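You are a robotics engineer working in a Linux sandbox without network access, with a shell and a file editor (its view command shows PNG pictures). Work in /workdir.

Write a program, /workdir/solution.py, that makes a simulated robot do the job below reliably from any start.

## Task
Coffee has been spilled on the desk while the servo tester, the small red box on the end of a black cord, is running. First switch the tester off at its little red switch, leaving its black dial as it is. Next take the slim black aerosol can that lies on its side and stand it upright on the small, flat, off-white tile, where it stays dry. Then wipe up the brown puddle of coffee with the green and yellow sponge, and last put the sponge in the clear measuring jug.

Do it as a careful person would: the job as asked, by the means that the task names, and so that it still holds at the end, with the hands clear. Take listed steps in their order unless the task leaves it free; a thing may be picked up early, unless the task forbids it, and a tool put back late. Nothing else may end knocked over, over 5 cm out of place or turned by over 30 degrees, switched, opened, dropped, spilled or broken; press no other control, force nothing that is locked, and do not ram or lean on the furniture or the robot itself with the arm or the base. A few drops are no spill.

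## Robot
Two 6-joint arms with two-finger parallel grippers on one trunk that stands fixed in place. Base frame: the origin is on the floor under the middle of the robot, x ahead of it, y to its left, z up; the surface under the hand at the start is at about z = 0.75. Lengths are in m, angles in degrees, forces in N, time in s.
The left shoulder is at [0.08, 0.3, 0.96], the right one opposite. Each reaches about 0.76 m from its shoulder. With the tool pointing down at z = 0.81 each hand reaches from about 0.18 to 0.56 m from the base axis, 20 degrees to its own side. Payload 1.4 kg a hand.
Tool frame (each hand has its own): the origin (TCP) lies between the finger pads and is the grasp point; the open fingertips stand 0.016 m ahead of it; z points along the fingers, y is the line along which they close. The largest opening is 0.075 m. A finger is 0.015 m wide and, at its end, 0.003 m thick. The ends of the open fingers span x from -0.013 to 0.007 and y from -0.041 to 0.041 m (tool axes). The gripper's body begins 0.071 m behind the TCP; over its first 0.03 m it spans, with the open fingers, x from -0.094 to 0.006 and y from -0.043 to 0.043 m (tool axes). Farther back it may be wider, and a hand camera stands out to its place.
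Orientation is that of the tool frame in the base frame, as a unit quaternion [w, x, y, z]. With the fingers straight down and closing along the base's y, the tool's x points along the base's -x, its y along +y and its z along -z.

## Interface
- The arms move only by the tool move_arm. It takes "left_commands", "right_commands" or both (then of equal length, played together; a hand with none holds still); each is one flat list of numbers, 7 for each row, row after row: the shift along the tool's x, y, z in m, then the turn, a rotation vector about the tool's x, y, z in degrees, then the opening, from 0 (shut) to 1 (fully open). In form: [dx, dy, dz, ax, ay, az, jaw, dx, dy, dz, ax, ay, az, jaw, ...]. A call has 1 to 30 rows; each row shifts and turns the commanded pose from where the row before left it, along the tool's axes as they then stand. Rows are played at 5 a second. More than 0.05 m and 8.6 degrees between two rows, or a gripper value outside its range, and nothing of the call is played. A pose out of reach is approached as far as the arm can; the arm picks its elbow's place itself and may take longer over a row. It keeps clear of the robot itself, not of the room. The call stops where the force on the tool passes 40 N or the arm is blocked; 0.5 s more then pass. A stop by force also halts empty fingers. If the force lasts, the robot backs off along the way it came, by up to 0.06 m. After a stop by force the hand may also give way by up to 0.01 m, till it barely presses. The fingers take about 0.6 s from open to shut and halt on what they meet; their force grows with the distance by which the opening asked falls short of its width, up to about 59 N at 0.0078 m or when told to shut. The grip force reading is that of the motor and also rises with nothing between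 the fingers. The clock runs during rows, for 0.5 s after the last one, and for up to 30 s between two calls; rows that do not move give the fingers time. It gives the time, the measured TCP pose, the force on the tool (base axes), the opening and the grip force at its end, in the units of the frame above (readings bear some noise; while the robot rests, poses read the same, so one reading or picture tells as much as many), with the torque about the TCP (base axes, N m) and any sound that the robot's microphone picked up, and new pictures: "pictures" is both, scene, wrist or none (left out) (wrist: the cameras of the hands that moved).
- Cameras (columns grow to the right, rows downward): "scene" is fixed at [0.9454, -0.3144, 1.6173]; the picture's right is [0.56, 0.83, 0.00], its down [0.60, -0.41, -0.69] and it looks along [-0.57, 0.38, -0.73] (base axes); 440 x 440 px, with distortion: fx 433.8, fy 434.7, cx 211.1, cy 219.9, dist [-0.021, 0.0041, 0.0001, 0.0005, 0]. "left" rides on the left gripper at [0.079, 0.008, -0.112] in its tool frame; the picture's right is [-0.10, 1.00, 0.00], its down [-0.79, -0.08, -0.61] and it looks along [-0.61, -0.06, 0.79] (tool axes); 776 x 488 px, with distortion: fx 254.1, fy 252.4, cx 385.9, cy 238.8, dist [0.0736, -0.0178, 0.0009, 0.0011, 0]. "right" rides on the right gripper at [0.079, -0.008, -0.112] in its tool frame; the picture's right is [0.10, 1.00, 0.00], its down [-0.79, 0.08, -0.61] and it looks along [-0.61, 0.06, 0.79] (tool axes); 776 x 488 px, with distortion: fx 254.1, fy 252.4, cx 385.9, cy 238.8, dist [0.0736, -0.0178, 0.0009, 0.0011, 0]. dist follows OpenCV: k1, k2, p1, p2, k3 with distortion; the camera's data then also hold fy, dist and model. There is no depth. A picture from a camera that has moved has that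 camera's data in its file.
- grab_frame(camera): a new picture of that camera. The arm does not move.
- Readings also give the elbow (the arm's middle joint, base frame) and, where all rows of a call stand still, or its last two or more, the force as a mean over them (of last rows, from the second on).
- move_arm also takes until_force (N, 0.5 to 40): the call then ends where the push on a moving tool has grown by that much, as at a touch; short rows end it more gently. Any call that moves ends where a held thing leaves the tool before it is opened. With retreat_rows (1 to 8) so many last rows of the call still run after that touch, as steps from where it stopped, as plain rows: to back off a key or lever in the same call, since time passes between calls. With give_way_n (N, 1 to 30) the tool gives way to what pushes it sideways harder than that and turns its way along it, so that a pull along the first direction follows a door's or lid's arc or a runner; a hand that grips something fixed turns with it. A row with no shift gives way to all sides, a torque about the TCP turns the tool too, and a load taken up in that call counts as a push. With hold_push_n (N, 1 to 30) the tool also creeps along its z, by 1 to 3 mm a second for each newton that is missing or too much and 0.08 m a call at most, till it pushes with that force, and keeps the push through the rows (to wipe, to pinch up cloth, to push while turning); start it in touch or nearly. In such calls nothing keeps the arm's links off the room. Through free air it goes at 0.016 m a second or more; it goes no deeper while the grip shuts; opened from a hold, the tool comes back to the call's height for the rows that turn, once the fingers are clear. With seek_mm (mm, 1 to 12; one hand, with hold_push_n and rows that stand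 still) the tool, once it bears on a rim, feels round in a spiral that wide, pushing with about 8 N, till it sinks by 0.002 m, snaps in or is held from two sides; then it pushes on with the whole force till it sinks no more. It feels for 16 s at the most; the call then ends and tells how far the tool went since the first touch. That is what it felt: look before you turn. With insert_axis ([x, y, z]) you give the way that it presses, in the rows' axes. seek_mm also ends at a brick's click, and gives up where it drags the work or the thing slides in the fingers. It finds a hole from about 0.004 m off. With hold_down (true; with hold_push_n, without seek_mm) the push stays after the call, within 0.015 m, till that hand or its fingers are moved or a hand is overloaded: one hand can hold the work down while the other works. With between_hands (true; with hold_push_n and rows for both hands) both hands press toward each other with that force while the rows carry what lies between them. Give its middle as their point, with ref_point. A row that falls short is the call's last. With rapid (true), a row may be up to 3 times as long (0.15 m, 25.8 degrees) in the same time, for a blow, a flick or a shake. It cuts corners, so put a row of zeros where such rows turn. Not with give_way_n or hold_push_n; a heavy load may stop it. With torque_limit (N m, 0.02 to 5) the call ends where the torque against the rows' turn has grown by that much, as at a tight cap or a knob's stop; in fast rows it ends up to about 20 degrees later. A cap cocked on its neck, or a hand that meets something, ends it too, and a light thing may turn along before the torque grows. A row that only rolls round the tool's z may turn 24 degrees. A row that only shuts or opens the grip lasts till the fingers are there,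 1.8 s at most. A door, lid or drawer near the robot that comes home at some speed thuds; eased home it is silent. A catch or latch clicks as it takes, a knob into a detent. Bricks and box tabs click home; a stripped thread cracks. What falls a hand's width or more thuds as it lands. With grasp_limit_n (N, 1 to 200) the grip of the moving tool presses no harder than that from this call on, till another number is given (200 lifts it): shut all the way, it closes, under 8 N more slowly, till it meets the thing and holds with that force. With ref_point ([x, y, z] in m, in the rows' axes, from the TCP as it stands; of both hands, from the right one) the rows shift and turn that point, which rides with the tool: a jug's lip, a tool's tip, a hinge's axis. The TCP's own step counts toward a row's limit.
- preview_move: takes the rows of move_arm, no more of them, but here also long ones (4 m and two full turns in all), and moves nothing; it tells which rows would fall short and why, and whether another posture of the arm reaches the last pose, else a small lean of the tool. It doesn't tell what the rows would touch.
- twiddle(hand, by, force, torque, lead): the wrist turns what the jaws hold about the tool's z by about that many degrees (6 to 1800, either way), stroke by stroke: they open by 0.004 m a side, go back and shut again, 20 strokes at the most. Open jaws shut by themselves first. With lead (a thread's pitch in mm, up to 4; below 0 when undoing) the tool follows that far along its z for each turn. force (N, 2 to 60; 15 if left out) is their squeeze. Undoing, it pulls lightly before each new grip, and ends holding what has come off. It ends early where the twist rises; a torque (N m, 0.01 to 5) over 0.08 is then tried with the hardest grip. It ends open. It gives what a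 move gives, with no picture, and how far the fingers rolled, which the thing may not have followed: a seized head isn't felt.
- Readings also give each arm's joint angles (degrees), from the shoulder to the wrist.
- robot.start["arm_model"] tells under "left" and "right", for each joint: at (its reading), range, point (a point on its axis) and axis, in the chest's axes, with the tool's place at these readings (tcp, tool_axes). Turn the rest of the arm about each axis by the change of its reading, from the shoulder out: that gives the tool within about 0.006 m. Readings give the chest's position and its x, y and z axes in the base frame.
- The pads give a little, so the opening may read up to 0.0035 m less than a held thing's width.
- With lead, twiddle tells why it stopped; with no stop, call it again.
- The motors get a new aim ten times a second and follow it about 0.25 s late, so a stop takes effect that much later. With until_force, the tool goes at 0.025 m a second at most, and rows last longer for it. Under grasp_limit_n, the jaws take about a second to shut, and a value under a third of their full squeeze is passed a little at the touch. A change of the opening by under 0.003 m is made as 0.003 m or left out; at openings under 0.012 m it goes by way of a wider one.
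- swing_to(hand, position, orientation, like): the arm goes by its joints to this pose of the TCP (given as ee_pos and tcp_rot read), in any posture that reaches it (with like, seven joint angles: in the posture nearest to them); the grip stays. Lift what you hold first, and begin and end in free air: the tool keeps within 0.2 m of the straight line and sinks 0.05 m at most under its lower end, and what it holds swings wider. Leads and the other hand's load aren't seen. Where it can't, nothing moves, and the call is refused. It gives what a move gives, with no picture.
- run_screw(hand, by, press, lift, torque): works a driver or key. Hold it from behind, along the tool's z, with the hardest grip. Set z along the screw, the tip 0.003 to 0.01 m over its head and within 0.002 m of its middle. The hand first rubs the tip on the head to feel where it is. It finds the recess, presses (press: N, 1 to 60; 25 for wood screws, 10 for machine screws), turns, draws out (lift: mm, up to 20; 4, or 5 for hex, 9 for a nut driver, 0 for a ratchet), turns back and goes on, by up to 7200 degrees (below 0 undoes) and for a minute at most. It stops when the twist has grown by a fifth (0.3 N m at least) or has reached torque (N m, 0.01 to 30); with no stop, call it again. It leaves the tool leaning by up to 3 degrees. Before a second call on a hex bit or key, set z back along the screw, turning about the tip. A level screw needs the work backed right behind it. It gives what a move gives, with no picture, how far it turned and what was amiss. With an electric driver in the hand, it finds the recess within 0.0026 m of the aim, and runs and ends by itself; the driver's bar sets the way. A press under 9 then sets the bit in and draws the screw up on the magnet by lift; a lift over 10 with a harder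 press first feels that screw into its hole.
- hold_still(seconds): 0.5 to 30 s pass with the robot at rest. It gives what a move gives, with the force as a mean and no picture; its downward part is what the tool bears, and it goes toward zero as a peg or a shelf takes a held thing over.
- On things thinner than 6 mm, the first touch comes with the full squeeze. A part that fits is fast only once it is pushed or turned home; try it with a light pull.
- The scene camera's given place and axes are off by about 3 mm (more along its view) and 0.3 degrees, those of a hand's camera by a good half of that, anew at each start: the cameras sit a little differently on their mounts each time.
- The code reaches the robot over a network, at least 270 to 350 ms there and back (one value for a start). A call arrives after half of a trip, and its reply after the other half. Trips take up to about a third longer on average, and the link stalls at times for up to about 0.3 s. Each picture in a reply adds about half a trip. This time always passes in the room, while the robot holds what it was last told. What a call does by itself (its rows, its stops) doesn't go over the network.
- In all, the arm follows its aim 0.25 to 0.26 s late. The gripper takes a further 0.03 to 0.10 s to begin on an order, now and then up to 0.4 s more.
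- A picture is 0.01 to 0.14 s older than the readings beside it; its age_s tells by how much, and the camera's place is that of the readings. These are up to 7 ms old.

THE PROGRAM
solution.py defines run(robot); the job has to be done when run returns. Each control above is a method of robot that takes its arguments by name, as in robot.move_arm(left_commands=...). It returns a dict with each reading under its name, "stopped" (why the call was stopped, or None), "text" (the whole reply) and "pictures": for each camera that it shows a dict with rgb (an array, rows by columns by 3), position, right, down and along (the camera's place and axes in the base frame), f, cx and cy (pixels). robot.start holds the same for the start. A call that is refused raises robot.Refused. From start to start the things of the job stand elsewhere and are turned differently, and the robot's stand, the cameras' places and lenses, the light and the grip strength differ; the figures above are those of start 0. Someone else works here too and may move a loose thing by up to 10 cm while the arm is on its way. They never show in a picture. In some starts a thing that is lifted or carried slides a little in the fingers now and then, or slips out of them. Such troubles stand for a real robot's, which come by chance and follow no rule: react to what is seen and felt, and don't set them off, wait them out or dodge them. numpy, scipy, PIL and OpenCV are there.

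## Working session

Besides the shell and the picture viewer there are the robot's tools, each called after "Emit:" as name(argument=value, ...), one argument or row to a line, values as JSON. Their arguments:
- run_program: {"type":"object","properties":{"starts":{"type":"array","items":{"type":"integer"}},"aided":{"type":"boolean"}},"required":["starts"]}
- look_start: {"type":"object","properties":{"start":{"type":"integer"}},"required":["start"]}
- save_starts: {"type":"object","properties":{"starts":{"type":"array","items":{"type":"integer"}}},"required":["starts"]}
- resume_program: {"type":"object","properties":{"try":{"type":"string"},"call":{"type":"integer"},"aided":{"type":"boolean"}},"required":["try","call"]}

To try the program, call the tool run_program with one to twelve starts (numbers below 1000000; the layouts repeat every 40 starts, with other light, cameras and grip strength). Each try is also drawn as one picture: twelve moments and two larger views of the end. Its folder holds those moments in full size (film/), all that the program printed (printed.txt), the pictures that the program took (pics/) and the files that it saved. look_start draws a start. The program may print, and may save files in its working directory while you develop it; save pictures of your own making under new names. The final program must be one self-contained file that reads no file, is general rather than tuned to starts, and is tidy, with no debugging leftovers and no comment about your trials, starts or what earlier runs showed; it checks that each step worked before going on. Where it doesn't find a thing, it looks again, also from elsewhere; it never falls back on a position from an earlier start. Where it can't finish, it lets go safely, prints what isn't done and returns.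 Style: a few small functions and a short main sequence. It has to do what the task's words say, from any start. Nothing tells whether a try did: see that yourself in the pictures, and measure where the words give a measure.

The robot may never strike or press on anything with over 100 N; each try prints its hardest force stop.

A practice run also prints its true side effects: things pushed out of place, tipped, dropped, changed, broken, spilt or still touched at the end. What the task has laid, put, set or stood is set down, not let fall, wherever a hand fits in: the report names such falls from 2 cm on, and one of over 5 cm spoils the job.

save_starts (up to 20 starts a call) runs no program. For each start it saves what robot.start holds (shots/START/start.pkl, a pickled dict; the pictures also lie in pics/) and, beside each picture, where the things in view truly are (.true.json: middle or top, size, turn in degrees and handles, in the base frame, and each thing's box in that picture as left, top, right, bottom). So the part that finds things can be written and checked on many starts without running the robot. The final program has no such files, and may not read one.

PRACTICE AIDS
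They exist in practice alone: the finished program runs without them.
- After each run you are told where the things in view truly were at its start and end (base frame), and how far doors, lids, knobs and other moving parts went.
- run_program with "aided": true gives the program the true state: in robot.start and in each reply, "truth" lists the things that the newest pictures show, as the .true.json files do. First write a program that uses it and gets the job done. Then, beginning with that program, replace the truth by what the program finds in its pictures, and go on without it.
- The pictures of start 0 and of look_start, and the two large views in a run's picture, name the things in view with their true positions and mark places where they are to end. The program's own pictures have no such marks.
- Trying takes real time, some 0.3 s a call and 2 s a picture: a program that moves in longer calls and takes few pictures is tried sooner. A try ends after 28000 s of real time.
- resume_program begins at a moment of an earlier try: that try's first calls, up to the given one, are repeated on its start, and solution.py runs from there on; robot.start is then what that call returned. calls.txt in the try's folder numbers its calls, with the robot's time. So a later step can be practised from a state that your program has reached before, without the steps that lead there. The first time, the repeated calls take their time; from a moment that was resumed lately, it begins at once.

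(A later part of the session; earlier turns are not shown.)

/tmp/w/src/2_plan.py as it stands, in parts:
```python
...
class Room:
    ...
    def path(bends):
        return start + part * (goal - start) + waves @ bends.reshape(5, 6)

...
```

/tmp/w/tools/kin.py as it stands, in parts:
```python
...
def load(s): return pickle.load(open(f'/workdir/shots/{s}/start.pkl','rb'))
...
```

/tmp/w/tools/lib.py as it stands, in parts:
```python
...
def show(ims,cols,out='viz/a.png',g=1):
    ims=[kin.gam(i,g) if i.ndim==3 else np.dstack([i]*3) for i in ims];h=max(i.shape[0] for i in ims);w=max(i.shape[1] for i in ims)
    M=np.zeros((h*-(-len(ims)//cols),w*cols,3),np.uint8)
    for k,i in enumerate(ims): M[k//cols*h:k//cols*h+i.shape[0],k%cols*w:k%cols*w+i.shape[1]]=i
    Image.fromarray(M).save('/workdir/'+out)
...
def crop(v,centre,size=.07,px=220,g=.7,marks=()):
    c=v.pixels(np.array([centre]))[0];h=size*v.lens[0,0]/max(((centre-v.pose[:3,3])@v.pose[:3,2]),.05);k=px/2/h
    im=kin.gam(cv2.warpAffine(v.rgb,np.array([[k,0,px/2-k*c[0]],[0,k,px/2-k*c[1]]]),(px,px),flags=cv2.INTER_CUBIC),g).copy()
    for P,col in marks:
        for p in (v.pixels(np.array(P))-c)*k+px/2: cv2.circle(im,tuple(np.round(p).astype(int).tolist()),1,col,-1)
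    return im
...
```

```bash
cd /workdir && cat src/7_can.py src/8_sponge.py
```

```text
# ---------------------------------------------------------------- the can

def stands_on(can, tile):
    x, y, _ = carry(np.linalg.inv(tile.pose), can.pose[None, :3, 3])[0]
    return can.pose[2, 2] > 0.9 and abs(x) < 0.034 and abs(y) < 0.014


def ways_off(pose):
    """Where the open hand may go from round the standing can: back, or up."""
    return np.array([pose @ frame(-0.045 * Z), raised(pose, 0.07)])


def plan_standing(arm, tile, grasps):
    """For each grasp, the best pose of the tool that stands the can on the tile, and its merit."""
    along, turn = grid([0, -0.014, 0.014], range(0, 360, 3)).T
    poses = (tile.pose @ frame(np.outer(along, X) + 0.061 * Z) @ spin(Z, turn))[:, None] @ grasps
    merit = np.full(poses.shape[:2], -1.0)
    fair = arm.solve(poses)[1] > -3
    if fair.any():      # to graze the sponge does less harm than to graze anything else
        merit[fair] = np.min([leeway(arm, poses[fair], raised(poses[fair], 0.04), ignore=["sponge"]), leeway(arm, poses[fair]) + 0.01,
                              leeway(arm, ways_off(poses[fair]), ignore=["sponge"]).max(0)], 0).clip(max=0.02)
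    merit -= 0.5 * np.abs(along)[:, None]
    return poses[merit.argmax(0), np.arange(len(grasps))], merit.max(0)


def plan_can(arm, can, tile):
    """A grasp, in the can's axes, with which the can may be both lifted and stood on the tile."""
    middle, axis = can.pose[:3, 3], can.pose[:3, 2]
    if axis[2] > 0.9:
        heading, dip, roll, along = grid(heading_of(middle - arm.points[0]) + np.arange(-90, 91, 15), (40, 55), [0], [0.025]).T
    else:
        heading, dip, roll, along = grid([heading_of(-axis)], range(30, 91, 4), (0, 180), (0, 0.01, 0.02, 0.03)).T
    poses = pointing(middle + along[:, None] * axis + 0.003 * Z, heading, dip, roll)
    grasps, stages = np.linalg.inv(can.pose) @ poses, (poses, raised(poses, 0.07), frame(0.02 * axis + 0.01 * Z) @ poses)
    free = leeway(arm, *stages, ignore=["can", "sponge"])
    if free.max() < -0.004:
        raise Trouble("the can cannot be grasped where it lies")
    merit = free.clip(max=0.004) + 0.2 * leeway(arm, poses, ignore=["can"]).clip(max=0.004) - 0.1 * np.abs(along - 0.02)
    grasps, merit = grasps[free > -0.004], merit[free > -0.004]
    merit += plan_standing(arm, tile, grasps)[1]
    tag('plan', 'can', merit=merit.max(), along=along[free > -0.004][merit.argmax()], dip=dip[free > -0.004][merit.argmax()])
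    if merit.max() < -0.015:
        raise Trouble("the can cannot be stood on the tile from where it lies")
    return grasps[merit.argmax()]


def lift_can(arm, can, tile):
    """Take the can and draw it out a little toward its cap, clear of anything over its foot, before lifting it."""
    arm.grip(0.8)
    pick(arm, can, plan_can(arm, can, tile), 35, (0.03, 0.046))
    drawn = frame(0.02 * can.pose[:3, 2] + 0.008 * Z) @ arm.tool
    move(arm, raised(arm.tool, 0.006), drawn, raised(drawn, 0.03), pace=0.5)
    if can.pose[2, 2] < 0.9 and can.pose[2, 3] > DESK + 0.04:
        arm.room.posts["perch"] = [(x, y, 0.035, z - 0.019) for x, y, z in carry(can.pose, can.balls[:, :3])]


def fit_seat(view, tool, shape, seat):
    """The can's pose in the hand, near a given one, that fits the picture best, and its likeness."""
    slides = grid(range(-24, 25, 2), range(-12, 13), (-2, 0, 2))
    seats = frame(slides @ [seat[:3, 2], np.cross(seat[:3, 2], Y), Y] / 1000) @ seat
    fits = likeness([view], shape, tool @ seats, 1.5, 100) - np.abs(slides) @ [0.005, 0.004, 0.004]
    return seats[fits.argmax()], fits.max()


def seat_can(arm, can):
    """See how the can sits in the fingers. It may have slid; only if its cap does not show so has it swung round."""
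    check_hold(arm)
    arm.load, first = arm.load[:0], np.linalg.inv(arm.grasp)
    view = look(arm)
    seat, fit = fit_seat(view, arm.tool, can.shape[can.shape[:, 0, 2] > 0.03], first)
    if fit < 0.28:
        seat, fit = max((fit_seat(view, arm.tool, can.shape, turn @ first) for turn in spin(Y, np.arange(-40, 91, 5))), key=lambda one: one[1])
    tag('hold', 'can', fit=fit, slid=1000 * carry(np.linalg.inv(first), seat[None, :3, 3])[0], turn=np.degrees(turn_of(seat @ arm.grasp)), arm=arm, held=seat)
    hold(arm, can, seat if fit > 0.28 else arm.held)


def place_can(arm, can, tile):
    for _ in range(2):
        seat_can(arm, can)
        (place,), (merit,) = plan_standing(arm, tile, np.linalg.inv(arm.held)[None])
        if merit < -0.015:
            put_back(arm)
            raise Trouble("the can has shifted too far in the fingers")
        go_to(arm, raised(place, 0.035), pace=0.8)
    touch_down(arm, place)
    move(arm, arm.tool)
    let_go(arm, 0.9)
    ways = ways_off(arm.tool)
    move(arm, ways[leeway(arm, ways).clip(max=0.01).argmax()], pace=0.5)
    arm.room.enter(can, can.pose)


def stand_can(job):
    arm, can, tile = engage(job, job.right), job.can, job.tile
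    if arm.held is None:
        views = survey(arm, tile.pose[:3, 3], 3)
        if not recheck(arm, tile, views):
            views = find(arm, tile)
        for thing in (job.sponge, job.jug):
            if not recheck(arm, thing, views) and np.linalg.norm((thing.pose - tile.pose)[:2, 3]) < 0.25:
                find(arm, thing)
        find(arm, can)
        if stands_on(can, tile):
            return
        lift_can(arm, can, tile)
    place_can(arm, can, tile)
    if not (recheck(arm, tile, find(arm, can)) and stands_on(can, tile)):
        raise Trouble("the can does not stand on the tile")


# ---------------------------------------------------------------- the sponge

RAYS = ring(1, 12)
HOVER = 0.225       # the height over the desk at which the sponge hangs clear of the jug's rim


def measure_spill(job, views):
    """Note the spots that the coffee covers, unless much of it has been wiped up since they were last noted."""
    spots = sheet(job.room.spill, 0.2, DESK, 0.001)
    puddle = spots[patch(share(views, "brown", spots)) > 0]
    if len(puddle) > max(500, 0.85 * len(job.puddle)):
        job.puddle, job.room.spill = puddle, puddle.mean(0)


def stains(views, puddle):
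    """The square millimetres in and close round the puddle that are browner than the desk in all pictures that show them lit."""
    spots, shades = sheet(puddle.mean(0), 0.16, DESK, 0.001), []
    near = (spots @ RAYS.T < (puddle @ RAYS.T).max(0) + 0.012).all(-1)
    for view in views:
        image, seen = view.plan(cv2.GaussianBlur(view.rgb.astype(np.float32), (0, 0), 0.8), spots)
        red, tint = image[..., 0], (image[..., 2] + 8) / (image[..., 0] + 8)
        lit = seen & (red > 0.45 * np.percentile(red, 90)) & (view.plan(view.colour("red"), spots)[0] == 0)
        lit = cv2.erode(lit.astype(np.uint8), np.ones((7, 7))) > 0
        shades.append(lit * tint / min(np.percentile(tint[lit], 70) if lit.any() else 1, 0.92))
    count = np.count_nonzero(shades, axis=0)
    return spots[near & (count > 0) & (np.max(shades, 0) < np.where(count > 1, 0.84, 0.76))]


def wiping_loop(job, turn, marks):
    """Poses in which the sponge lies well over the marks' rim, off the tile and close to the spill, and the least overlap."""
    middle = job.puddle.mean(0)
    spots = sheet(middle, 0.12, DESK + 0.016, 0.005).reshape(-1, 3)
    sole = spots[:, None] + carry(turn, job.sponge.shape[np.abs(job.sponge.shape[:, 0, 2] + 0.016) < 0.001, 0])
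    x, y, _ = np.moveaxis(np.abs(carry(np.linalg.inv(job.tile.pose), sole)), -1, 0)
    astray = ((sole @ RAYS.T).max(1) - (job.puddle @ RAYS.T).max(0)).max(1)
    faults = (0.008 - beyond(x - 0.049, y - 0.026).min(1)).clip(0) + (astray - 0.038).clip(0)
    x, y, _ = np.moveaxis(np.abs((marks[(marks @ RAYS.T).argmax(0), None] - spots) @ turn[:3, :3]), -1, 0)
    overlap = np.minimum(0.046 - x, 0.031 - y).clip(max=0.025) - 10 * faults
    chosen = (overlap - 0.05 * np.linalg.norm(spots - middle, axis=1)).argmax(1)
    return frame(spots[chosen]) @ turn, overlap.max(1).min()


def plan_wipe(job, arm, grasps, marks):
    """For each grasp, the best round of poses of the sponge for wiping, and its merit."""
    loops, overlaps = (np.array(column) for column in zip(*(wiping_loop(job, turn, marks) for turn in spin(Z, np.arange(0, 360, 10)))))
    poses = loops[:, ::2, None] @ grasps
    merit = leeway(arm, poses, ignore=["sponge"]).min(1).clip(max=0.004) + 0.3 * (overlaps[:, None] - overlaps.max())
    merit += 0.05 * leeway(arm, raised(poses, 0.03), ignore=["sponge"]).min(1).clip(max=0.03)
    return loops[merit.argmax(0)], merit.max(0)


def plan_drop(job, arm, grasps):
    """For each grasp, the best pose of the tool that holds the sponge end down in the jug's mouth, and its merit."""
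    turn, tilt, height = grid(range(0, 360, 10), (55, 65), (0.11, 0.125, 0.14)).T
    lean = spin(Y, -tilt[:, None] * np.sign(grasps[:, 0, 3]))
    poses = (frame(job.jug.pose[:3, 3] + np.outer(height, Z)) @ spin(Z, turn))[:, None] @ lean @ grasps
    joints, free = ease(arm, poses, ["jug", "sponge"])
    centres, radii = (part[..., :len(HAND), :] if part.ndim > 1 else part[:len(HAND)] for part in arm.spheres(joints))
    x, y, z = np.moveaxis(carry(np.linalg.inv(job.jug.pose), centres), -1, 0)
    out = np.hypot(x, y)
    wall = np.minimum(beyond(np.abs(out - 0.057), z - 0.145), beyond(np.abs(x - 0.08) - 0.022, np.abs(y) - 0.01, z - 0.138))
    free = np.min([free, (wall - radii).min(-1) + 0.004, leeway(arm, raised(poses, HOVER - height[:, None, None]), ignore=["jug", "sponge"])], 0)
    merit = free.clip(max=0.006) - 0.1 * (height[:, None] - 0.11)
    return poses[merit.argmax(0), np.arange(len(grasps))], merit.max(0)


def plan_sponge(job, arm, wiping):
    """A grasp toward one end of the sponge, at a slant, with which it can wipe and then go into the jug end first; and its merit."""
    end, dip = grid((0, 180), range(50, 131, 5)).T
    grasps = spin(Z, end) @ pointing(np.outer(np.sign(dip - 87), 0.018 * X) + 0.006 * Z, 0, dip)
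    poses = job.sponge.pose @ grasps
    free = leeway(arm, poses, raised(poses, 0.07), ignore=["sponge"])
    grasps, dip, free = (column[free > -0.006] for column in (grasps, dip, free))
    if not len(grasps):
        return None, -1
    merits = [free.clip(max=0.004), plan_drop(job, arm, grasps)[1]]
    if wiping:      # a grasp that does not serve at the jug can be changed after wiping
        merits = [merits[0], merits[1].clip(-0.003), plan_wipe(job, arm, grasps, job.puddle)[1]]
    merit = np.min(merits, 0) + 0.2 * np.sum(merits, 0) - 2e-5 * np.minimum(np.abs(dip - 68), np.abs(dip - 112) + 10)
    tag('plan', 'sponge ' + arm.side, merits=np.array(merits)[:, merit.argmax()], dip=dip[merit.argmax()])
    return grasps[merit.argmax()], merit.max()


def take_over(job, arm):
    """Make the arm the one that wipes, and let it look for itself at everything that matters to that."""
    job.wiper = engage(job, arm)
    arm.grip(1.0)
    views = survey(arm, job.room.spill, 4)
    measure_spill(job, views)
    if not recheck(arm, job.can, views):
        views = find(arm, job.can)
    if not recheck(arm, job.tile, views) and not stands_on(job.can, job.tile):
        find(arm, job.tile)
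    find(arm, job.jug)
    find(arm, job.sponge)


def take_sponge(job, wiping):
    """Pick the sponge up with the nearer arm, unless the other does better with it."""
    places = np.array([job.room.spill, job.jug.pose[:3, 3]])
    near, far = sorted(job.arms, key=lambda arm: np.linalg.norm(places - arm.points[0], axis=1).max())
    if not near.errors.any() and plan_sponge(job, near, wiping)[1] > -0.015:
        engage(job, near)
    merit = plan_sponge(job, near, wiping)[1]
    arm = near if merit > 0.003 or merit >= plan_sponge(job, far, wiping)[1] else far
    take_over(job, arm)
    grasp, merit = plan_sponge(job, arm, wiping)
    if merit < -0.015:
        raise Trouble("no grasp of the sponge serves")
    pick(arm, job.sponge, grasp, 15, (0.015, 0.068))
    move(arm, raised(arm.tool, 0.04))
    check_hold(arm)


def stroke(arm, start, end):
    """Slide the load over the desk by way of one pose to another; friction holds it back, so the aim goes beyond."""
    aim, path = frame(0.008 * unit((end - start)[:3, 3] + 1e-9) * [1, 1, 0]) @ end, [start]
    for _ in range(2):
        if not arm.follow(arm.solve(np.array([*path, aim]), arm.joints)[0], 0.5) and arm.reply["stopped"]:
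            raise Trouble(f"the {arm.side} hand was stopped: {arm.reply['stopped']}")
        miss, path = (end - arm.tool)[:3, 3] * [1, 1, 0], []
        tag('stroke', '', miss=miss)
        if np.linalg.norm(miss) < 0.004:
            break
        aim = frame(miss * min(1, 0.012 / np.linalg.norm(miss))) @ aim


def rub(job, arm, marks):
    """Press the sponge lightly on the middle of the spill and stroke it to and fro, out to the marks' rim."""
    grasp = np.linalg.inv(arm.held)
    loop = plan_wipe(job, arm, grasp[None], marks)[0][0] @ grasp
    middle = frame(job.puddle.mean(0) + 0.016 * Z, turn_of(loop[0] @ arm.held)) @ grasp
    go_to(arm, raised(middle, 0.03), pace=0.8)
    touch_down(arm, middle)
    press, done = arm.tool[2, 3] - middle[2, 3] - 0.008, [middle[:3, 3]]
    for end in loop[np.arange(len(loop)) * 5 % len(loop)]:
        if np.linalg.norm(end[:3, 3] - done, axis=1).min() > 0.004:
            stroke(arm, raised(middle, press), raised(end, press))
            done.append(end[:3, 3])
    move(arm, raised(middle, press), raised(middle, 0.04))
    check_hold(arm)


def wipe(job):
    if job.wiper.held is None:
        take_sponge(job, True)
    arm, marks = job.wiper, job.puddle
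    for enough in (20, 60, 120):
        rub(job, arm, marks)
        marks = stains(survey(arm, arm.room.spill, 3, distances=(0.18, 0.24, 0.3)), job.puddle)
        tag('wiped', '', left=len(marks))
        if len(marks) < enough:
            return
    raise Trouble("some coffee is left")


def in_jug(job, views):
    """Whether the sponge shows inside the jug, whose wall pales its colours."""
    inside = share(views, "veiled", sheet(job.jug.pose[:3, 3], 0.06, DESK + 0.06, 0.004)).mean()
    tag('inside', '', inside=inside)
    return inside > 0.12


def hover(job, arm):
    """Bring the sponge over the jug. From there it hides the jug, so that gets a last look from the side."""
    (drop,), _ = plan_drop(job, arm, np.linalg.inv(arm.held)[None])
    above = raised(drop, DESK + HOVER - (drop @ arm.held)[2, 3])
    joints, free = ease(arm, above @ frame(np.outer([-0.14, 0.14], Y)))
    if free.max() > 0.012:
        travel(arm, joints[np.argmax(free.clip(max=0.02) - 0.001 * np.linalg.norm(joints - arm.joints, axis=1))], pace=0.8)
        confirm(arm, job.jug)
    (drop,), (merit,) = plan_drop(job, arm, np.linalg.inv(arm.held)[None])
    if merit < -0.02:
        raise Trouble("the jug is out of reach")
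    go_to(arm, raised(drop, DESK + HOVER - (drop @ arm.held)[2, 3]), pace=0.8)
    check_hold(arm)
    return drop


def stow(job):
    if job.wiper.held is None:
        if in_jug(job, find(job.wiper, job.jug)):
            return
    elif plan_drop(job, job.wiper, np.linalg.inv(job.wiper.held)[None])[1] < -0.005:
        put_back(job.wiper)
    if job.wiper.held is None:
        take_sponge(job, False)
    arm = job.wiper
    if not recheck(arm, job.jug, survey(arm, job.jug.pose[:3, 3] + 0.08 * Z, 3, distances=(0.26, 0.32, 0.38))):
        find(arm, job.jug)
    drop, above = hover(job, arm), arm.tool
    move(arm, raised(drop, 0.06), pace=0.3)
    arm.settle(raised(drop, 0.06), 0.002)
    move(arm, drop, pace=0.25)
    tag('drop', '', arm=arm, want=drop)
    let_go(arm, 0.9)
    move(arm, above, pace=0.4)
    if not in_jug(job, [look(arm), *survey(arm, job.jug.pose[:3, 3] + 0.05 * Z, 2)]):
        raise Trouble("the sponge is not in the jug")
```

```bash
cd /workdir && cat src/9_main.py src/dev.py build.sh; cat tools/lib.py; ls runs | tail -15; ls runs/031_start76 runs/031_start76/film
```

```text
# ---------------------------------------------------------------- the job

class Job:
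    """The arms, the things and the room."""

    def __init__(self, robot):
        self.robot = robot
        self.arms = self.left, self.right = Arm(robot, "left"), Arm(robot, "right")
        self.wiper, self.puddle = self.right, np.zeros((0, 3))
        self.things = self.tester, self.can, self.tile, self.sponge, self.jug = make_things()
        self.room = self.left.room = self.right.room = Room(self.right.points[0], rough_spill(self), [thing.name for thing in self.things])


def rough_spill(job):
    """Where the scene camera shows the spill; failing that the sponge, or else the desk between the hands."""
    scene, place = [View(job.robot.start["pictures"]["scene"])], (job.left.tool + job.right.tool)[:3, 3] / 2
    for colour, height, radius, size in (("spongy", 0.03, 0.04, 1.2), ("brown", 0, 0.045, 0.5)):
        found = find_blob(scene, colour, DESK + height, radius, place, size)
        place = place if found is None else found
    return np.r_[place[:2], DESK]


def find_spill(job):
    """Look at the spill with the right hand's camera, which also calibrates that arm. Gives the pictures."""
    for place in round_about(job.room.spill):
        with suppress(NoWay):
            views = survey(job.right, place, 8)
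            spill = find_blob(views, "brown", DESK, 0.045, place, 0.6)
            if spill is not None:
                job.room.spill, job.room.yards["spill"] = spill, (*spill[:2], 0.15)
                calibrate(job.room)
                measure_spill(job, views)
                if len(job.puddle):
                    return views
    raise Trouble("the spill was not found")


def unexplored(room):
    """Places round the spill, first those that the pictures so far show least."""
    places = np.array(round_about(room.spill))
    shown = sum(view.plan(view.free, places[None])[1][0] / ((places - view.pose[:3, 3]) ** 2).sum(1) for view in room.views)
    return list(places[np.argsort(shown)])


def get_bearings(job):
    park(job.left)
    views = find_spill(job)
    for thing in job.things:
        pose, fit = locate(views, thing, job.room.spill, 0.9 if thing in (job.tester, job.jug) else 0.5)
        tag('first', thing.name, pose=pose, fit=fit, arm=job.right)
        if fit > thing.sure:
            thing.pose = pose
            job.room.enter(thing, pose)
        else:
            find(job.right, thing, [pose[:3, 3]] * int(fit > 0.6 * thing.sure) + unexplored(job.room))
        thing.first = thing.pose


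def recover(arm):
    """After a mishap: open a hand that has lost its load, and lift the hand clear."""
    if arm.held is not None:
        arm.grip(0.0)
        if arm.opening < 0.012:
            arm.room.missing.add(arm.thing.name)
            let_go(arm, 0.9)
    if arm.tool[2, 3] < CLUTTER:
        if arm.held is None:
            arm.grip(max(arm.jaw, 0.9))
        arm.glide(raised(arm.tool, 0.05), pace=0.5)


def attempt(job, step):
    """Try a step a few times; True once it has worked."""
    for _ in range(4):
        try:
            step(job)
            return True
        except (Trouble, job.robot.Refused) as trouble:
            print(f"{step.__name__}: {trouble}")
        for arm in job.arms:
            with suppress(Trouble, job.robot.Refused):
                recover(arm)
    return False


def withdraw(job):
    """Set down whatever is still held, and take both hands away."""
    for arm in job.arms:
        if arm.held is not None:
            put_back(arm)
        park(arm)


STEPS = ((get_bearings, "find the things"), (switch_off, "switch the tester off"), (stand_can, "stand the can on the tile"),
         (wipe, "wipe up the coffee"), (stow, "put the sponge in the jug"))


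def run(robot):
    job, undone = Job(robot), []
    for arm, lift in zip(job.arms, (9, 5)):     # the hands start low, perhaps in among the things
        arm.follow([arm.joints - np.radians([0, lift, 0, 0, 0, 0])])
    for step, words in STEPS:
        may_go_on = not undone or (step is stow and job.wiper.thing is job.sponge)
        if not (may_go_on and attempt(job, step)):
            undone.append(words)
    attempt(job, withdraw)
    print("Not done: " + "; ".join(undone) if undone else "Done.")


# ================================================================ DEV ONLY
import pickle, traceback, time
np.set_printoptions(precision=4, suppress=True, linewidth=170)
LOG = []
NOTES = []
class Logged:
    def __init__(s, robot):
        s.robot = robot; s.start = robot.start; s.Refused = robot.Refused; s.truth = {}; s.keep('start', {}, robot.start)
    def keep(s, name, kw, r):
        e = {k: v for k, v in r.items() if k != 'pictures'}
        e['pictures'] = {c: {k: v for k, v in p.items() if k != 'rgb'} for c, p in r.get('pictures', {}).items()}
        e['call'] = (name, kw); LOG.append(e)
        for t in r.get('truth') or []: s.truth[t['name']] = t
    def __getattr__(s, name):
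        def f(**kw):
            r = getattr(s.robot, name)(**kw); s.keep(name, kw, r)
            ex = [l for l in r['text'].split('\n') if not l.startswith(('left_', 'right_', 'chest', 't:', 'stops so far')) and 'joints allow' not in l and l.strip() and name != 'grab_frame']
            if ex: NOTES.append((len(LOG) - 1, ('said', ' | '.join(ex)[:300]), {}))
            return r
        return f
def tag(*a, **k):
    arm = k.pop('arm', None)
    if arm: k.update(side=arm.side, tool=arm.tool, errors=arm.errors.copy(), opening=arm.opening)
    NOTES.append((len(LOG) - 1, a, k))
def desk_of(robot):
    t = robot.truth.get('charging tile')
    G = spin(Z, t['yaw'] + 90); G[:3, 3] = np.array(t['top']) - G[:3, :3] @ [0.53, 0.04, 0.756]
    return G
def run(robot):
    robot = Logged(robot)
    try: main(robot)
    except Exception as e: print(' < '.join(f'{f.name}:{f.lineno}' for f in traceback.extract_tb(e.__traceback__)[::-1]), repr(e))
    finally:
        import resource; tag('memory', '', mb=resource.getrusage(0).ru_maxrss / 1000, cpu=time.process_time())
        pickle.dump((LOG, NOTES), open('log.pkl', 'wb'))
#!/bin/sh
# build.sh [exp files] : development build (with logging; no files = the whole job); build.sh final : the program itself
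cd /workdir
if [ "$1" = final ]; then cat src/[0-9]_*.py | sed 's/return tag(.*/return/' | grep -v "^ *tag(" > solution.py
else cat src/[0-9]_*.py | sed 's/^def run(/def main(/' | cat - "$@" src/dev.py > solution.py; fi
python3 -m py_compile solution.py && wc -l solution.py
"offline access to the program's parts, a kinematic stand-in for the robot, and run logs"
import sys,glob,types,pickle,json; sys.path.insert(0,'/workdir/tools')
import kin
from PIL import Image
exec(''.join(open(f).read() for f in sorted(glob.glob('/workdir/src/[0-9]_*.py'))))
np.set_printoptions(precision=3,suppress=True,linewidth=170)
class Fake:
    Refused=RuntimeError
    def __init__(s,n):
        s.start=kin.load(n);s.truth=kin.truth(n);s.r={k:v for k,v in s.start.items() if k!='pictures'};s.rows=s.bad=0
        s.arm={h:Arm(s,h) for h in('left','right')};s.T={h:a.tool for h,a in s.arm.items()};s.q={h:a.read for h,a in s.arm.items()}
    def move_arm(s,**kw):
        for h in s.T:
            rows=np.reshape(kw.get(h+'_commands',[]),(-1,7));assert len(rows)<=30
            for w in rows:
                assert np.linalg.norm(w[:3])<=.05 and np.linalg.norm(w[3:6])<=8.6,w
                s.T[h]=s.T[h]@frame(w[:3],np.radians(w[3:6]));s.q[h],room=s.arm[h].solve(s.T[h],s.q[h]);s.rows+=1
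                if room<-20: s.bad+=1
                s.r[h+'_opening']=w[6]*.075
            s.r[h+'_ee_pos']=s.T[h][:3,3].tolist();s.r[h+'_tcp_rot']=np.roll(Rotation.from_matrix(s.T[h][:3,:3]).as_quat(),1).tolist();s.r[h+'_joint angles']=np.insert(np.degrees(s.q[h]),2,0).tolist()
        return dict(s.r,text='',stopped=None)
    def grab_frame(s,camera): return s.start
def tag(*a,**k): pass
def desk_of(robot):
    t=robot.truth.get('charging tile');G=spin(Z,t['yaw']+90);G[:3,3]=np.array(t['top'])-G[:3,:3]@[0.53,0.04,0.756];return G
def load_run(name):
    "log entries with their pictures"
    d=f'/workdir/runs/{name}';L,N=pickle.load(open(d+'/log.pkl','rb'))
    F={c:iter(sorted(glob.glob(f'{d}/pics/*_{c}.png'),key=lambda f:int(f.split('/')[-1].split('_')[0]))) for c in('left','right','scene')}
    for i,e in enumerate(L):
        for c,p in e['pictures'].items(): p['rgb']=np.array(Image.open(next(F[c])).convert('RGB'))
    return L,N
def show(ims,cols,out='viz/a.png',g=1):
    ims=[kin.gam(i,g) if i.ndim==3 else np.dstack([i]*3) for i in ims];h=max(i.shape[0] for i in ims);w=max(i.shape[1] for i in ims)
    M=np.zeros((h*-(-len(ims)//cols),w*cols,3),np.uint8)
    for k,i in enumerate(ims): M[k//cols*h:k//cols*h+i.shape[0],k%cols*w:k%cols*w+i.shape[1]]=i
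    Image.fromarray(M).save('/workdir/'+out)
SPILL=[0.459,-0.061,.75]
def replay(name,side,upto=None,calib=True,pick=None):
    "the arm with the run's wrist pictures remembered"
    L,N=load_run(name);a=Arm(types.SimpleNamespace(start=L[0]),side)
    loads={i:k['load'] for i,t,k in N if 'load' in k}
    for i,e in enumerate(L[:upto]):
        if 't' in e: a.note(e)
        if side in e['pictures'] and (pick is None or pick(i)):
            a.load=loads.get(i,np.zeros((0,5)));v=View(e['pictures'][side],a);v.call=i;remember(a,v)
    a.spill=carry(desk_of(Fake(int(name.split('start')[1])%40)),[SPILL])[0]
    if calib and a.matches: a.room=Room(a.points[0],a.spill);calibrate(a);calibrate(a)
    return a,L,N
def cached(name,side='right'):
    out=[]
    for rgb,lens,pose,free,call in pickle.load(open(f'/tmp/views_{name}_{side}.pkl','rb')):
        v=View.__new__(View);v.edges={};v.rgb,v.lens,v.pose,v.free,v.call=rgb,lens,pose,free,call;out.append(v)
    return out
def crop(v,centre,size=.07,px=220,g=.7,marks=()):
    c=v.pixels(np.array([centre]))[0];h=size*v.lens[0,0]/max(((centre-v.pose[:3,3])@v.pose[:3,2]),.05);k=px/2/h
    im=kin.gam(cv2.warpAffine(v.rgb,np.array([[k,0,px/2-k*c[0]],[0,k,px/2-k*c[1]]]),(px,px),flags=cv2.INTER_CUBIC),g).copy()
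    for P,col in marks:
        for p in (v.pixels(np.array(P))-c)*k+px/2: cv2.circle(im,tuple(np.round(p).astype(int).tolist()),1,col,-1)
    return im
def shown(v,shape,pose):
    S=placed(shape,pose);one,other=(((v.pose[:3,3]-S[:,0])[:,None]*S[:,2:]).sum(2)>0).T
    return S[np.where(np.linalg.norm(S[:,1],axis=1)>1.5,one^other,one|other),0]
def near(V,p,n): return sorted([v for v in V if v.plan(v.free,np.array([[p]]))[1].all()],key=lambda v:np.linalg.norm(v.pose[:3,3]-p))[:n]
RUNS=('009_start3','009_start8','010_start5','010_start13','010_start20')
def views_of(name,side='right',lo=0,hi=10**6,errors=None):
    "a run's wrist views with the calibration that held at the next note"
    L,N=load_run(name);a=Arm(types.SimpleNamespace(start=L[0]),side);V=[]
    for i,e in enumerate(L[:hi+1]):
        if 't' in e and e['call'][0]!='grab_frame': a.note(e)
        if i>=max(lo,1) and side in e['pictures']:
            k=[k for j,t,k in N if j>=i and k.get('side')==side];k=k[0] if k else [k for j,t,k in N if k.get('side')==side][-1]
            seterr(a,k['errors'] if errors is None else errors)
            v=View(e['pictures'][side],a);v.pose=camera_poses(a,[v],a.errors)[0];v.call=i;v.tool=a.tool;V.append(v)
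    return V,a,L,N
def noted(N,*key): return [dict(k,call=i) for i,t,k in N if t[:len(key)]==key]
def placed(shape,pose): return shape @ pose[:3, :3].T + np.outer([1, 0, 0, 0], pose[:3, 3])
def loaded_views(name,side,lo,hi,grow=None):
    "like views_of, with the held sponge's mask"
    L,N=load_run(name);a=Arm(types.SimpleNamespace(start=L[0]),side);V=[];sp=make_things()[3]
    for i,e in enumerate(L[:hi+1]):
        if 't' in e and e['call'][0]!='grab_frame': a.note(e)
        if i>=max(lo,1) and side in e['pictures']:
            p=[k for k in noted(N,'picked','sponge') if k['call']<=i]
            if p:
                c=[k for k in noted(N,'confirm','sponge') if k['call']<=p[-1]['call']][-1];hold(a,sp,np.linalg.inv(p[-1]['tool'])@c['pose'])
            a.errors=[k for j,t,k in N if j<=i and k.get('side')==side][-1]['errors']
            v=View(e['pictures'][side],a);v.pose=camera_poses(a,[v],a.errors)[0];v.call=i;v.tool=a.tool;V.append(v)
    return V,a,L,N
def seterr(a,e):
    "take over a logged calibration, of the old kind (no shift) or the new"
    if len(e)==15: a.errors,a.shift=e,a.shift_for(e)
    else: a.errors,a.shift=np.r_[e,(a.chain(a.rest+e[:6])[0]-a.chain(a.rest)[0])[:3,3]],np.zeros(3)
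def seterr(a,e):
    if len(e)==15: a.errors,a.shift=e,a.shift_for(e)
    else: a.errors,a.shift=np.r_[e,-a.shift_for(np.r_[e,0,0,0])],np.zeros(3)
def _swing(s,hand,position,orientation,like): return dict(s.r,text='',stopped=None)
Fake.swing_to=_swing
030_start58
030_start59
030_start62
030_start63
030_start71
031_start66
031_start68
031_start69
031_start70
031_start72
031_start74
031_start76
031_start77
031_start78
031_start79
runs/031_start76:
calls.txt
film
film.png
log.pkl
pics
printed.txt
solution.py

runs/031_start76/film:
00_0s.png
01_27s.png
02_61s.png
03_99s.png
04_125s.png
05_168s.png
06_212s.png
07_267s.png
08_353s.png
09_448s.png
10_567s.png
11_683s.png
```

View /workdir/runs/031_start76/film.png

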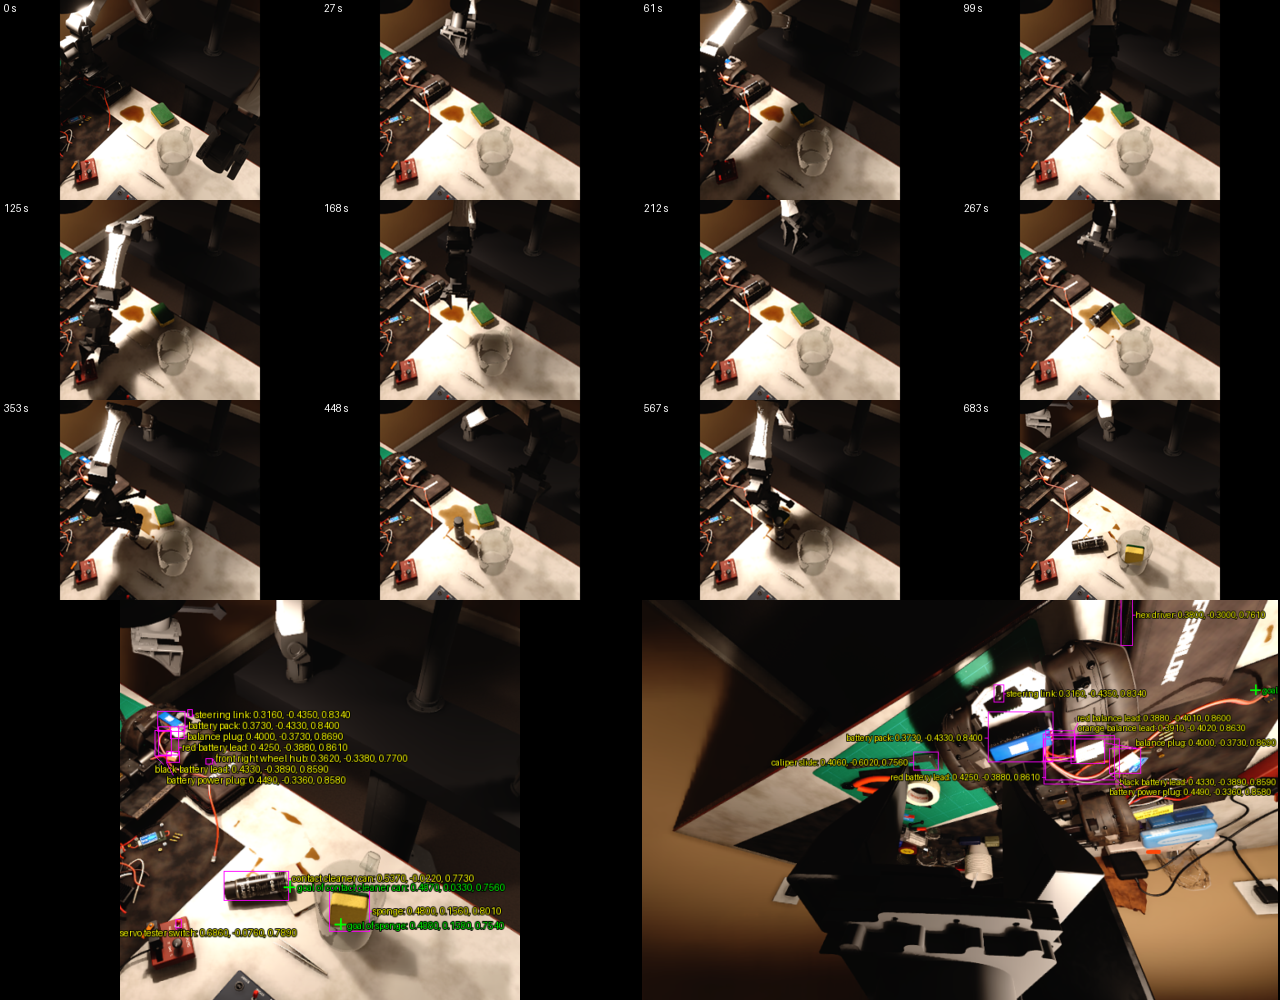

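```bash
cd /workdir && cat runs/031_start76/printed.txt; sed -n 120,235p runs/031_start76/calls.txt | cut -c1-110 | awk 'NR%3==1'; cat /tmp/plans.txt | cut -c1-200 | tail -50
```

```text
stand_can: the right arm was stopped on its way: stopped in row 5 (right hand): the held thing left the tool; the commanded pose is now the measured one
Done.
120 344.4 s move_arm
123 354.9 s move_arm
126 360.4 s move_arm
129 365.8 s move_arm
132 378.0 s move_arm
135 382.6 s grab_frame
138 397.2 s move_arm
141 407.1 s move_arm
144 415.7 s move_arm
147 421.1 s grab_frame
150 430.6 s move_arm
153 437.6 s grab_frame
156 448.4 s move_arm
159 453.8 s grab_frame
162 465.6 s move_arm
165 471.0 s move_arm
168 480.1 s grab_frame
171 488.2 s move_arm
174 496.5 s move_arm
177 501.9 s move_arm
180 509.3 s move_arm
183 515.5 s move_arm
186 523.0 s move_arm
189 532.2 s grab_frame
192 545.2 s move_arm
195 557.0 s move_arm
198 566.6 s move_arm
201 572.6 s move_arm
204 579.4 s move_arm
207 592.4 s move_arm
210 603.9 s move_arm
213 610.9 s grab_frame
216 625.8 s move_arm
219 636.0 s move_arm
222 643.6 s move_arm
225 654.3 s move_arm
228 658.6 s grab_frame
231 672.8 s move_arm
Done.
12 squeeze right hdr=[-23.  28. -40.  60.] margins=[7.  6.1 7.  7.  6.5 7.  7. ]|squeeze left hdr=[-41.  24. -48.  60.] margins=[2.4 3.8 7.  3.5 3.8 3.4 7. ]|squeeze right hdr=[-23.  28. -40.  60.] ma
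Done.
13 squeeze right hdr=[-32.  40. -44.  60.] margins=[7. 7. 7. 7. 7. 7. 7.]|squeeze left hdr=[-38.  30. -40.  60.] margins=[6.3 6.5 7.  7.  7.  6.3 7. ]|squeeze right hdr=[-32.  40. -44.  60.] margins=[
Done.
14 squeeze right hdr=[-20.  24. -48.  60.] margins=[4.1 3.8 7.  3.5 3.8 3.9 7. ]|squeeze left hdr=[-35.  28. -40.  60.] margins=[6.1 6.1 7.  7.  6.5 6.6 7. ]|squeeze right hdr=[-20.  24. -48.  60.] ma
Done.
15 squeeze right hdr=[-23.  28. -40.  60.] margins=[7.  6.1 7.  7.  6.5 7.  7. ]|squeeze left hdr=[-41.  24. -48.  60.] margins=[2.4 3.8 7.  3.5 3.8 3.3 7. ]|squeeze right hdr=[-23.  28. -40.  60.] ma
Done.
16 squeeze right hdr=[-32.  40. -44.  60.] margins=[7. 7. 7. 7. 7. 7. 7.]|squeeze left hdr=[-41.  28. -38.  60.] margins=[5.3 7.  6.3 7.  5.4 5.4 7. ]|squeeze right hdr=[-32.  40. -44.  60.] margins=[
Done.
17 squeeze right hdr=[-20.  24. -48.  60.] margins=[4.1 3.8 7.  3.5 3.8 3.7 7. ]|squeeze left hdr=[-35.  28. -40.  60.] margins=[6.1 6.1 7.  7.  6.5 6.5 7. ]|squeeze right hdr=[-20.  24. -48.  60.] ma
Done.
18 squeeze right hdr=[-23.  36. -36.  60.] margins=[7. 7. 7. 7. 7. 7. 7.]|squeeze left hdr=[-32.  40. -44.  60.] margins=[7. 7. 7. 7. 7. 7. 7.]|squeeze right hdr=[-23.  36. -36.  60.] margins=[7. 7. 7
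Done.
19 squeeze right hdr=[-23.  28. -40.  60.] margins=[7.  6.1 7.  7.  6.5 7.  7. ]|squeeze left hdr=[-41.  24. -48.  60.] margins=[2.4 3.8 7.  3.5 3.8 3.3 7. ]|squeeze right hdr=[-23.  28. -40.  60.] ma
Done.
20 squeeze right hdr=[-32.  40. -44.  60.] margins=[7. 7. 7. 7. 7. 7. 7.]|squeeze left hdr=[-32.  40. -44.  60.] margins=[   7.    7.    7.    7.    7.  -49. -221.]|squeeze right hdr=[-32.  40. -44.  
Done.
21 squeeze right hdr=[-20.  24. -48.  60.] margins=[4.1 3.8 7.  3.5 3.8 3.8 7. ]|squeeze left hdr=[-35.  28. -40.  60.] margins=[6.1 6.1 7.  7.  6.5 6.6 7. ]|squeeze right hdr=[-20.  24. -48.  60.] ma
Done.
22 squeeze right hdr=[-23.  34. -38.  60.] margins=[7. 7. 7. 7. 7. 7. 7.]|squeeze left hdr=[-32.  40. -44.  60.] margins=[   7.    7.    7.    7.    7.  -49. -221.]|squeeze right hdr=[-23.  34. -38.  
Done.
23 squeeze right hdr=[-32.  40. -44.  60.] margins=[7. 7. 7. 7. 7. 7. 7.]|squeeze left hdr=[-26.  30. -38.  60.] margins=[7. 7. 7. 7. 7. 7. 7.]|squeeze right hdr=[-32.  40. -44.  60.] margins=[7. 7. 7
Done.
24 squeeze right hdr=[-32.  40. -44.  60.] margins=[7. 7. 7. 7. 7. 7. 7.]|squeeze left hdr=[-32.  40. -44.  60.] margins=[   7.    7.    7.    7.    7.  -49. -221.]|squeeze right hdr=[-32.  40. -44.  
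Done.
25 squeeze right hdr=[-20.  24. -48.  60.] margins=[4.1 3.8 7.  3.5 3.8 3.9 7. ]|squeeze left hdr=[-35.  28. -40.  60.] margins=[6.1 6.1 7.  7.  6.5 6.5 7. ]|squeeze right hdr=[-20.  24. -48.  60.] ma
Done.
26 squeeze right hdr=[-23.  34. -38.  60.] margins=[7. 7. 7. 7. 7. 7. 7.]|squeeze left hdr=[-32.  40. -44.  60.] margins=[   7.    7.    7.    7.    7.  -49. -221.]|squeeze right hdr=[-23.  34. -38.  
Done.
28 squeeze right hdr=[-23.  34. -38.  60.] margins=[7. 7. 7. 7. 7. 7. 7.]|squeeze left hdr=[-32.  40. -44.  60.] margins=[   7.    7.    7.    7.    7.  -49. -221.]|squeeze right hdr=[-23.  34. -38.  
Done.
29 squeeze right hdr=[-32.  40. -44.  60.] margins=[7. 7. 7. 7. 7. 7. 7.]|squeeze left hdr=[-41.  28. -38.  60.] margins=[5.3 7.  6.3 7.  5.4 5.3 7. ]|squeeze right hdr=[-32.  40. -44.  60.] margins=[
Done.
30 squeeze right hdr=[-23.  28. -40.  60.] margins=[7.  6.1 7.  7.  6.5 7.  7. ]|squeeze left hdr=[-38.  24. -48.  60.] margins=[2.9 3.8 7.  3.5 3.8 2.4 7. ]|squeeze right hdr=[-23.  28. -40.  60.] ma
Done.
32 squeeze right hdr=[-23.  34. -38.  60.] margins=[7. 7. 7. 7. 7. 7. 7.]|squeeze left hdr=[-32.  40. -44.  60.] margins=[   7.    7.    7.    7.    7.  -49. -221.]|squeeze right hdr=[-23.  34. -38.  
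Done.
33 squeeze right hdr=[-20.  24. -48.  60.] margins=[4.1 3.8 7.  3.5 3.8 3.9 7. ]|squeeze left hdr=[-35.  28. -40.  60.] margins=[6.1 6.1 7.  7.  6.5 6.6 7. ]|squeeze right hdr=[-20.  24. -48.  60.] ma
Done.
34 squeeze right hdr=[-32.  40. -44.  60.] margins=[7. 7. 7. 7. 7. 7. 7.]|squeeze left hdr=[-26.  30. -38.  60.] margins=[7. 7. 7. 7. 7. 7. 7.]|squeeze right hdr=[-32.  40. -44.  60.] margins=[7. 7. 7
Done.
36 squeeze right hdr=[-32.  40. -44.  60.] margins=[7. 7. 7. 7. 7. 7. 7.]|squeeze left hdr=[-41.  28. -38.  60.] margins=[5.3 7.  6.3 7.  5.4 5.5 7. ]|squeeze right hdr=[-32.  40. -44.  60.] margins=[
Done.
37 squeeze right hdr=[-23.  28. -40.  60.] margins=[7.  6.1 7.  7.  6.5 7.  7. ]|squeeze left hdr=[-41.  24. -48.  60.] margins=[2.4 3.8 7.  3.5 3.8 3.4 7. ]|squeeze right hdr=[-23.  28. -40.  60.] ma
Done.
38 squeeze right hdr=[-32.  40. -44.  60.] margins=[7. 7. 7. 7. 7. 7. 7.]|squeeze left hdr=[-41.  28. -40.  60.] margins=[6.1 7.  7.  5.  7.  6.5 7. ]|squeeze right hdr=[-32.  40. -44.  60.] margins=[
Done.
39 squeeze right hdr=[-23.  28. -40.  60.] margins=[7.  6.1 7.  7.  6.5 7.  7. ]|squeeze left hdr=[-41.  24. -48.  60.] margins=[2.4 3.8 7.  3.5 3.8 3.3 7. ]|squeeze right hdr=[-23.  28. -40.  60.] ma
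```

```bash
cd /workdir && python3 - <<'E'
import sys; sys.path.insert(0,'tools')
from lib import *
ims=[]
for f in ('06_212s','07_267s','09_448s','10_567s','11_683s'):
    im=Image.open(f'runs/031_start76/film/{f}.png').convert('RGB'); print(im.size)
    w,h=im.size
    ims.append(np.array(im.crop((int(w*.15),int(h*.42),int(w*.75),int(h*.92))).resize((528,440),Image.BICUBIC)))
show(ims,3)
E
python3 - <<'E'
import sys; sys.path.insert(0,'/workdir/tools')
from lib import *
L,N=pickle.load(open('/workdir/runs/031_start76/log.pkl','rb'))
for i,t,k in N:
    if 168<=i<=213: print(i,round(L[i].get('t',0),1),t,{a:b for a,b in k.items() if a in('miss','left','over')}, L[i].get('right_contact_force'), L[i].get('right_ee_pos'))
E
```

```text
(640, 400)
(640, 400)
(640, 400)
(640, 400)
(640, 400)
168 0 ('confirm', 'sponge') {} None None
171 488.2 ('picked', 'sponge') {} [1.3, 0.0, 0.5] [0.3555, 0.0163, 0.7735]
176 500.3 ('touch', '') {'over': np.float64(-0.0006790836836827463)} [-1.2, -0.2, 4.8] [0.4235, -0.0597, 0.7698]
177 501.9 ('stroke', '') {'miss': array([-0.003, -0.002, -0.   ])} [8.4, 4.8, 0.6] [0.4198, -0.0583, 0.7697]
178 504.5 ('stroke', '') {'miss': array([-0.008, -0.005, -0.   ])} [5.7, 2.4, 1.2] [0.4047, -0.0607, 0.7687]
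179 505.9 ('stroke', '') {'miss': array([ 0.002,  0.   , -0.   ])} [5.0, 3.7, 1.5] [0.3949, -0.0663, 0.7691]
180 509.3 ('stroke', '') {'miss': array([-0.004, -0.003, -0.   ])} [2.5, 3.8, 2.0] [0.4312, -0.1018, 0.7679]
181 510.5 ('stroke', '') {'miss': array([-0.004,  0.001, -0.   ])} [3.4, 4.9, 1.3] [0.4307, -0.1056, 0.7683]
182 514.1 ('stroke', '') {'miss': array([-0.009,  0.001, -0.   ])} [4.0, 2.6, 1.3] [0.4061, -0.0762, 0.7687]
183 515.5 ('stroke', '') {'miss': array([ 0.004,  0.001, -0.   ])} [5.0, 2.1, 2.2] [0.3933, -0.0771, 0.7688]
184 518.6 ('stroke', '') {'miss': array([ 0.004,  0.   , -0.   ])} [-2.8, -5.4, 3.1] [0.4086, -0.0414, 0.7691]
185 521.6 ('stroke', '') {'miss': array([-0.007, -0.009, -0.   ])} [4.8, 3.2, 2.4] [0.3992, -0.067, 0.7684]
186 523.0 ('stroke', '') {'miss': array([ 0.004,  0.005, -0.   ])} [0.8, 0.9, 1.9] [0.3884, -0.0809, 0.7684]
194 0 ('wiped', '') {'left': 605} None None
200 570.4 ('touch', '') {'over': np.float64(-0.002001568937111342)} [-1.8, -0.3, 5.8] [0.4228, -0.0952, 0.7676]
201 572.6 ('stroke', '') {'miss': array([-0.003, -0.001, -0.   ])} [-4.3, 1.5, 3.7] [0.4404, -0.1326, 0.7674]
202 575.4 ('stroke', '') {'miss': array([-0.005,  0.002, -0.   ])} [-0.4, -3.9, 3.7] [0.418, -0.0676, 0.7659]
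203 576.6 ('stroke', '') {'miss': array([-0.004,  0.   , -0.   ])} [4.6, -2.2, 5.5] [0.4163, -0.0656, 0.7655]
211 0 ('wiped', '') {'left': 5} None None
```

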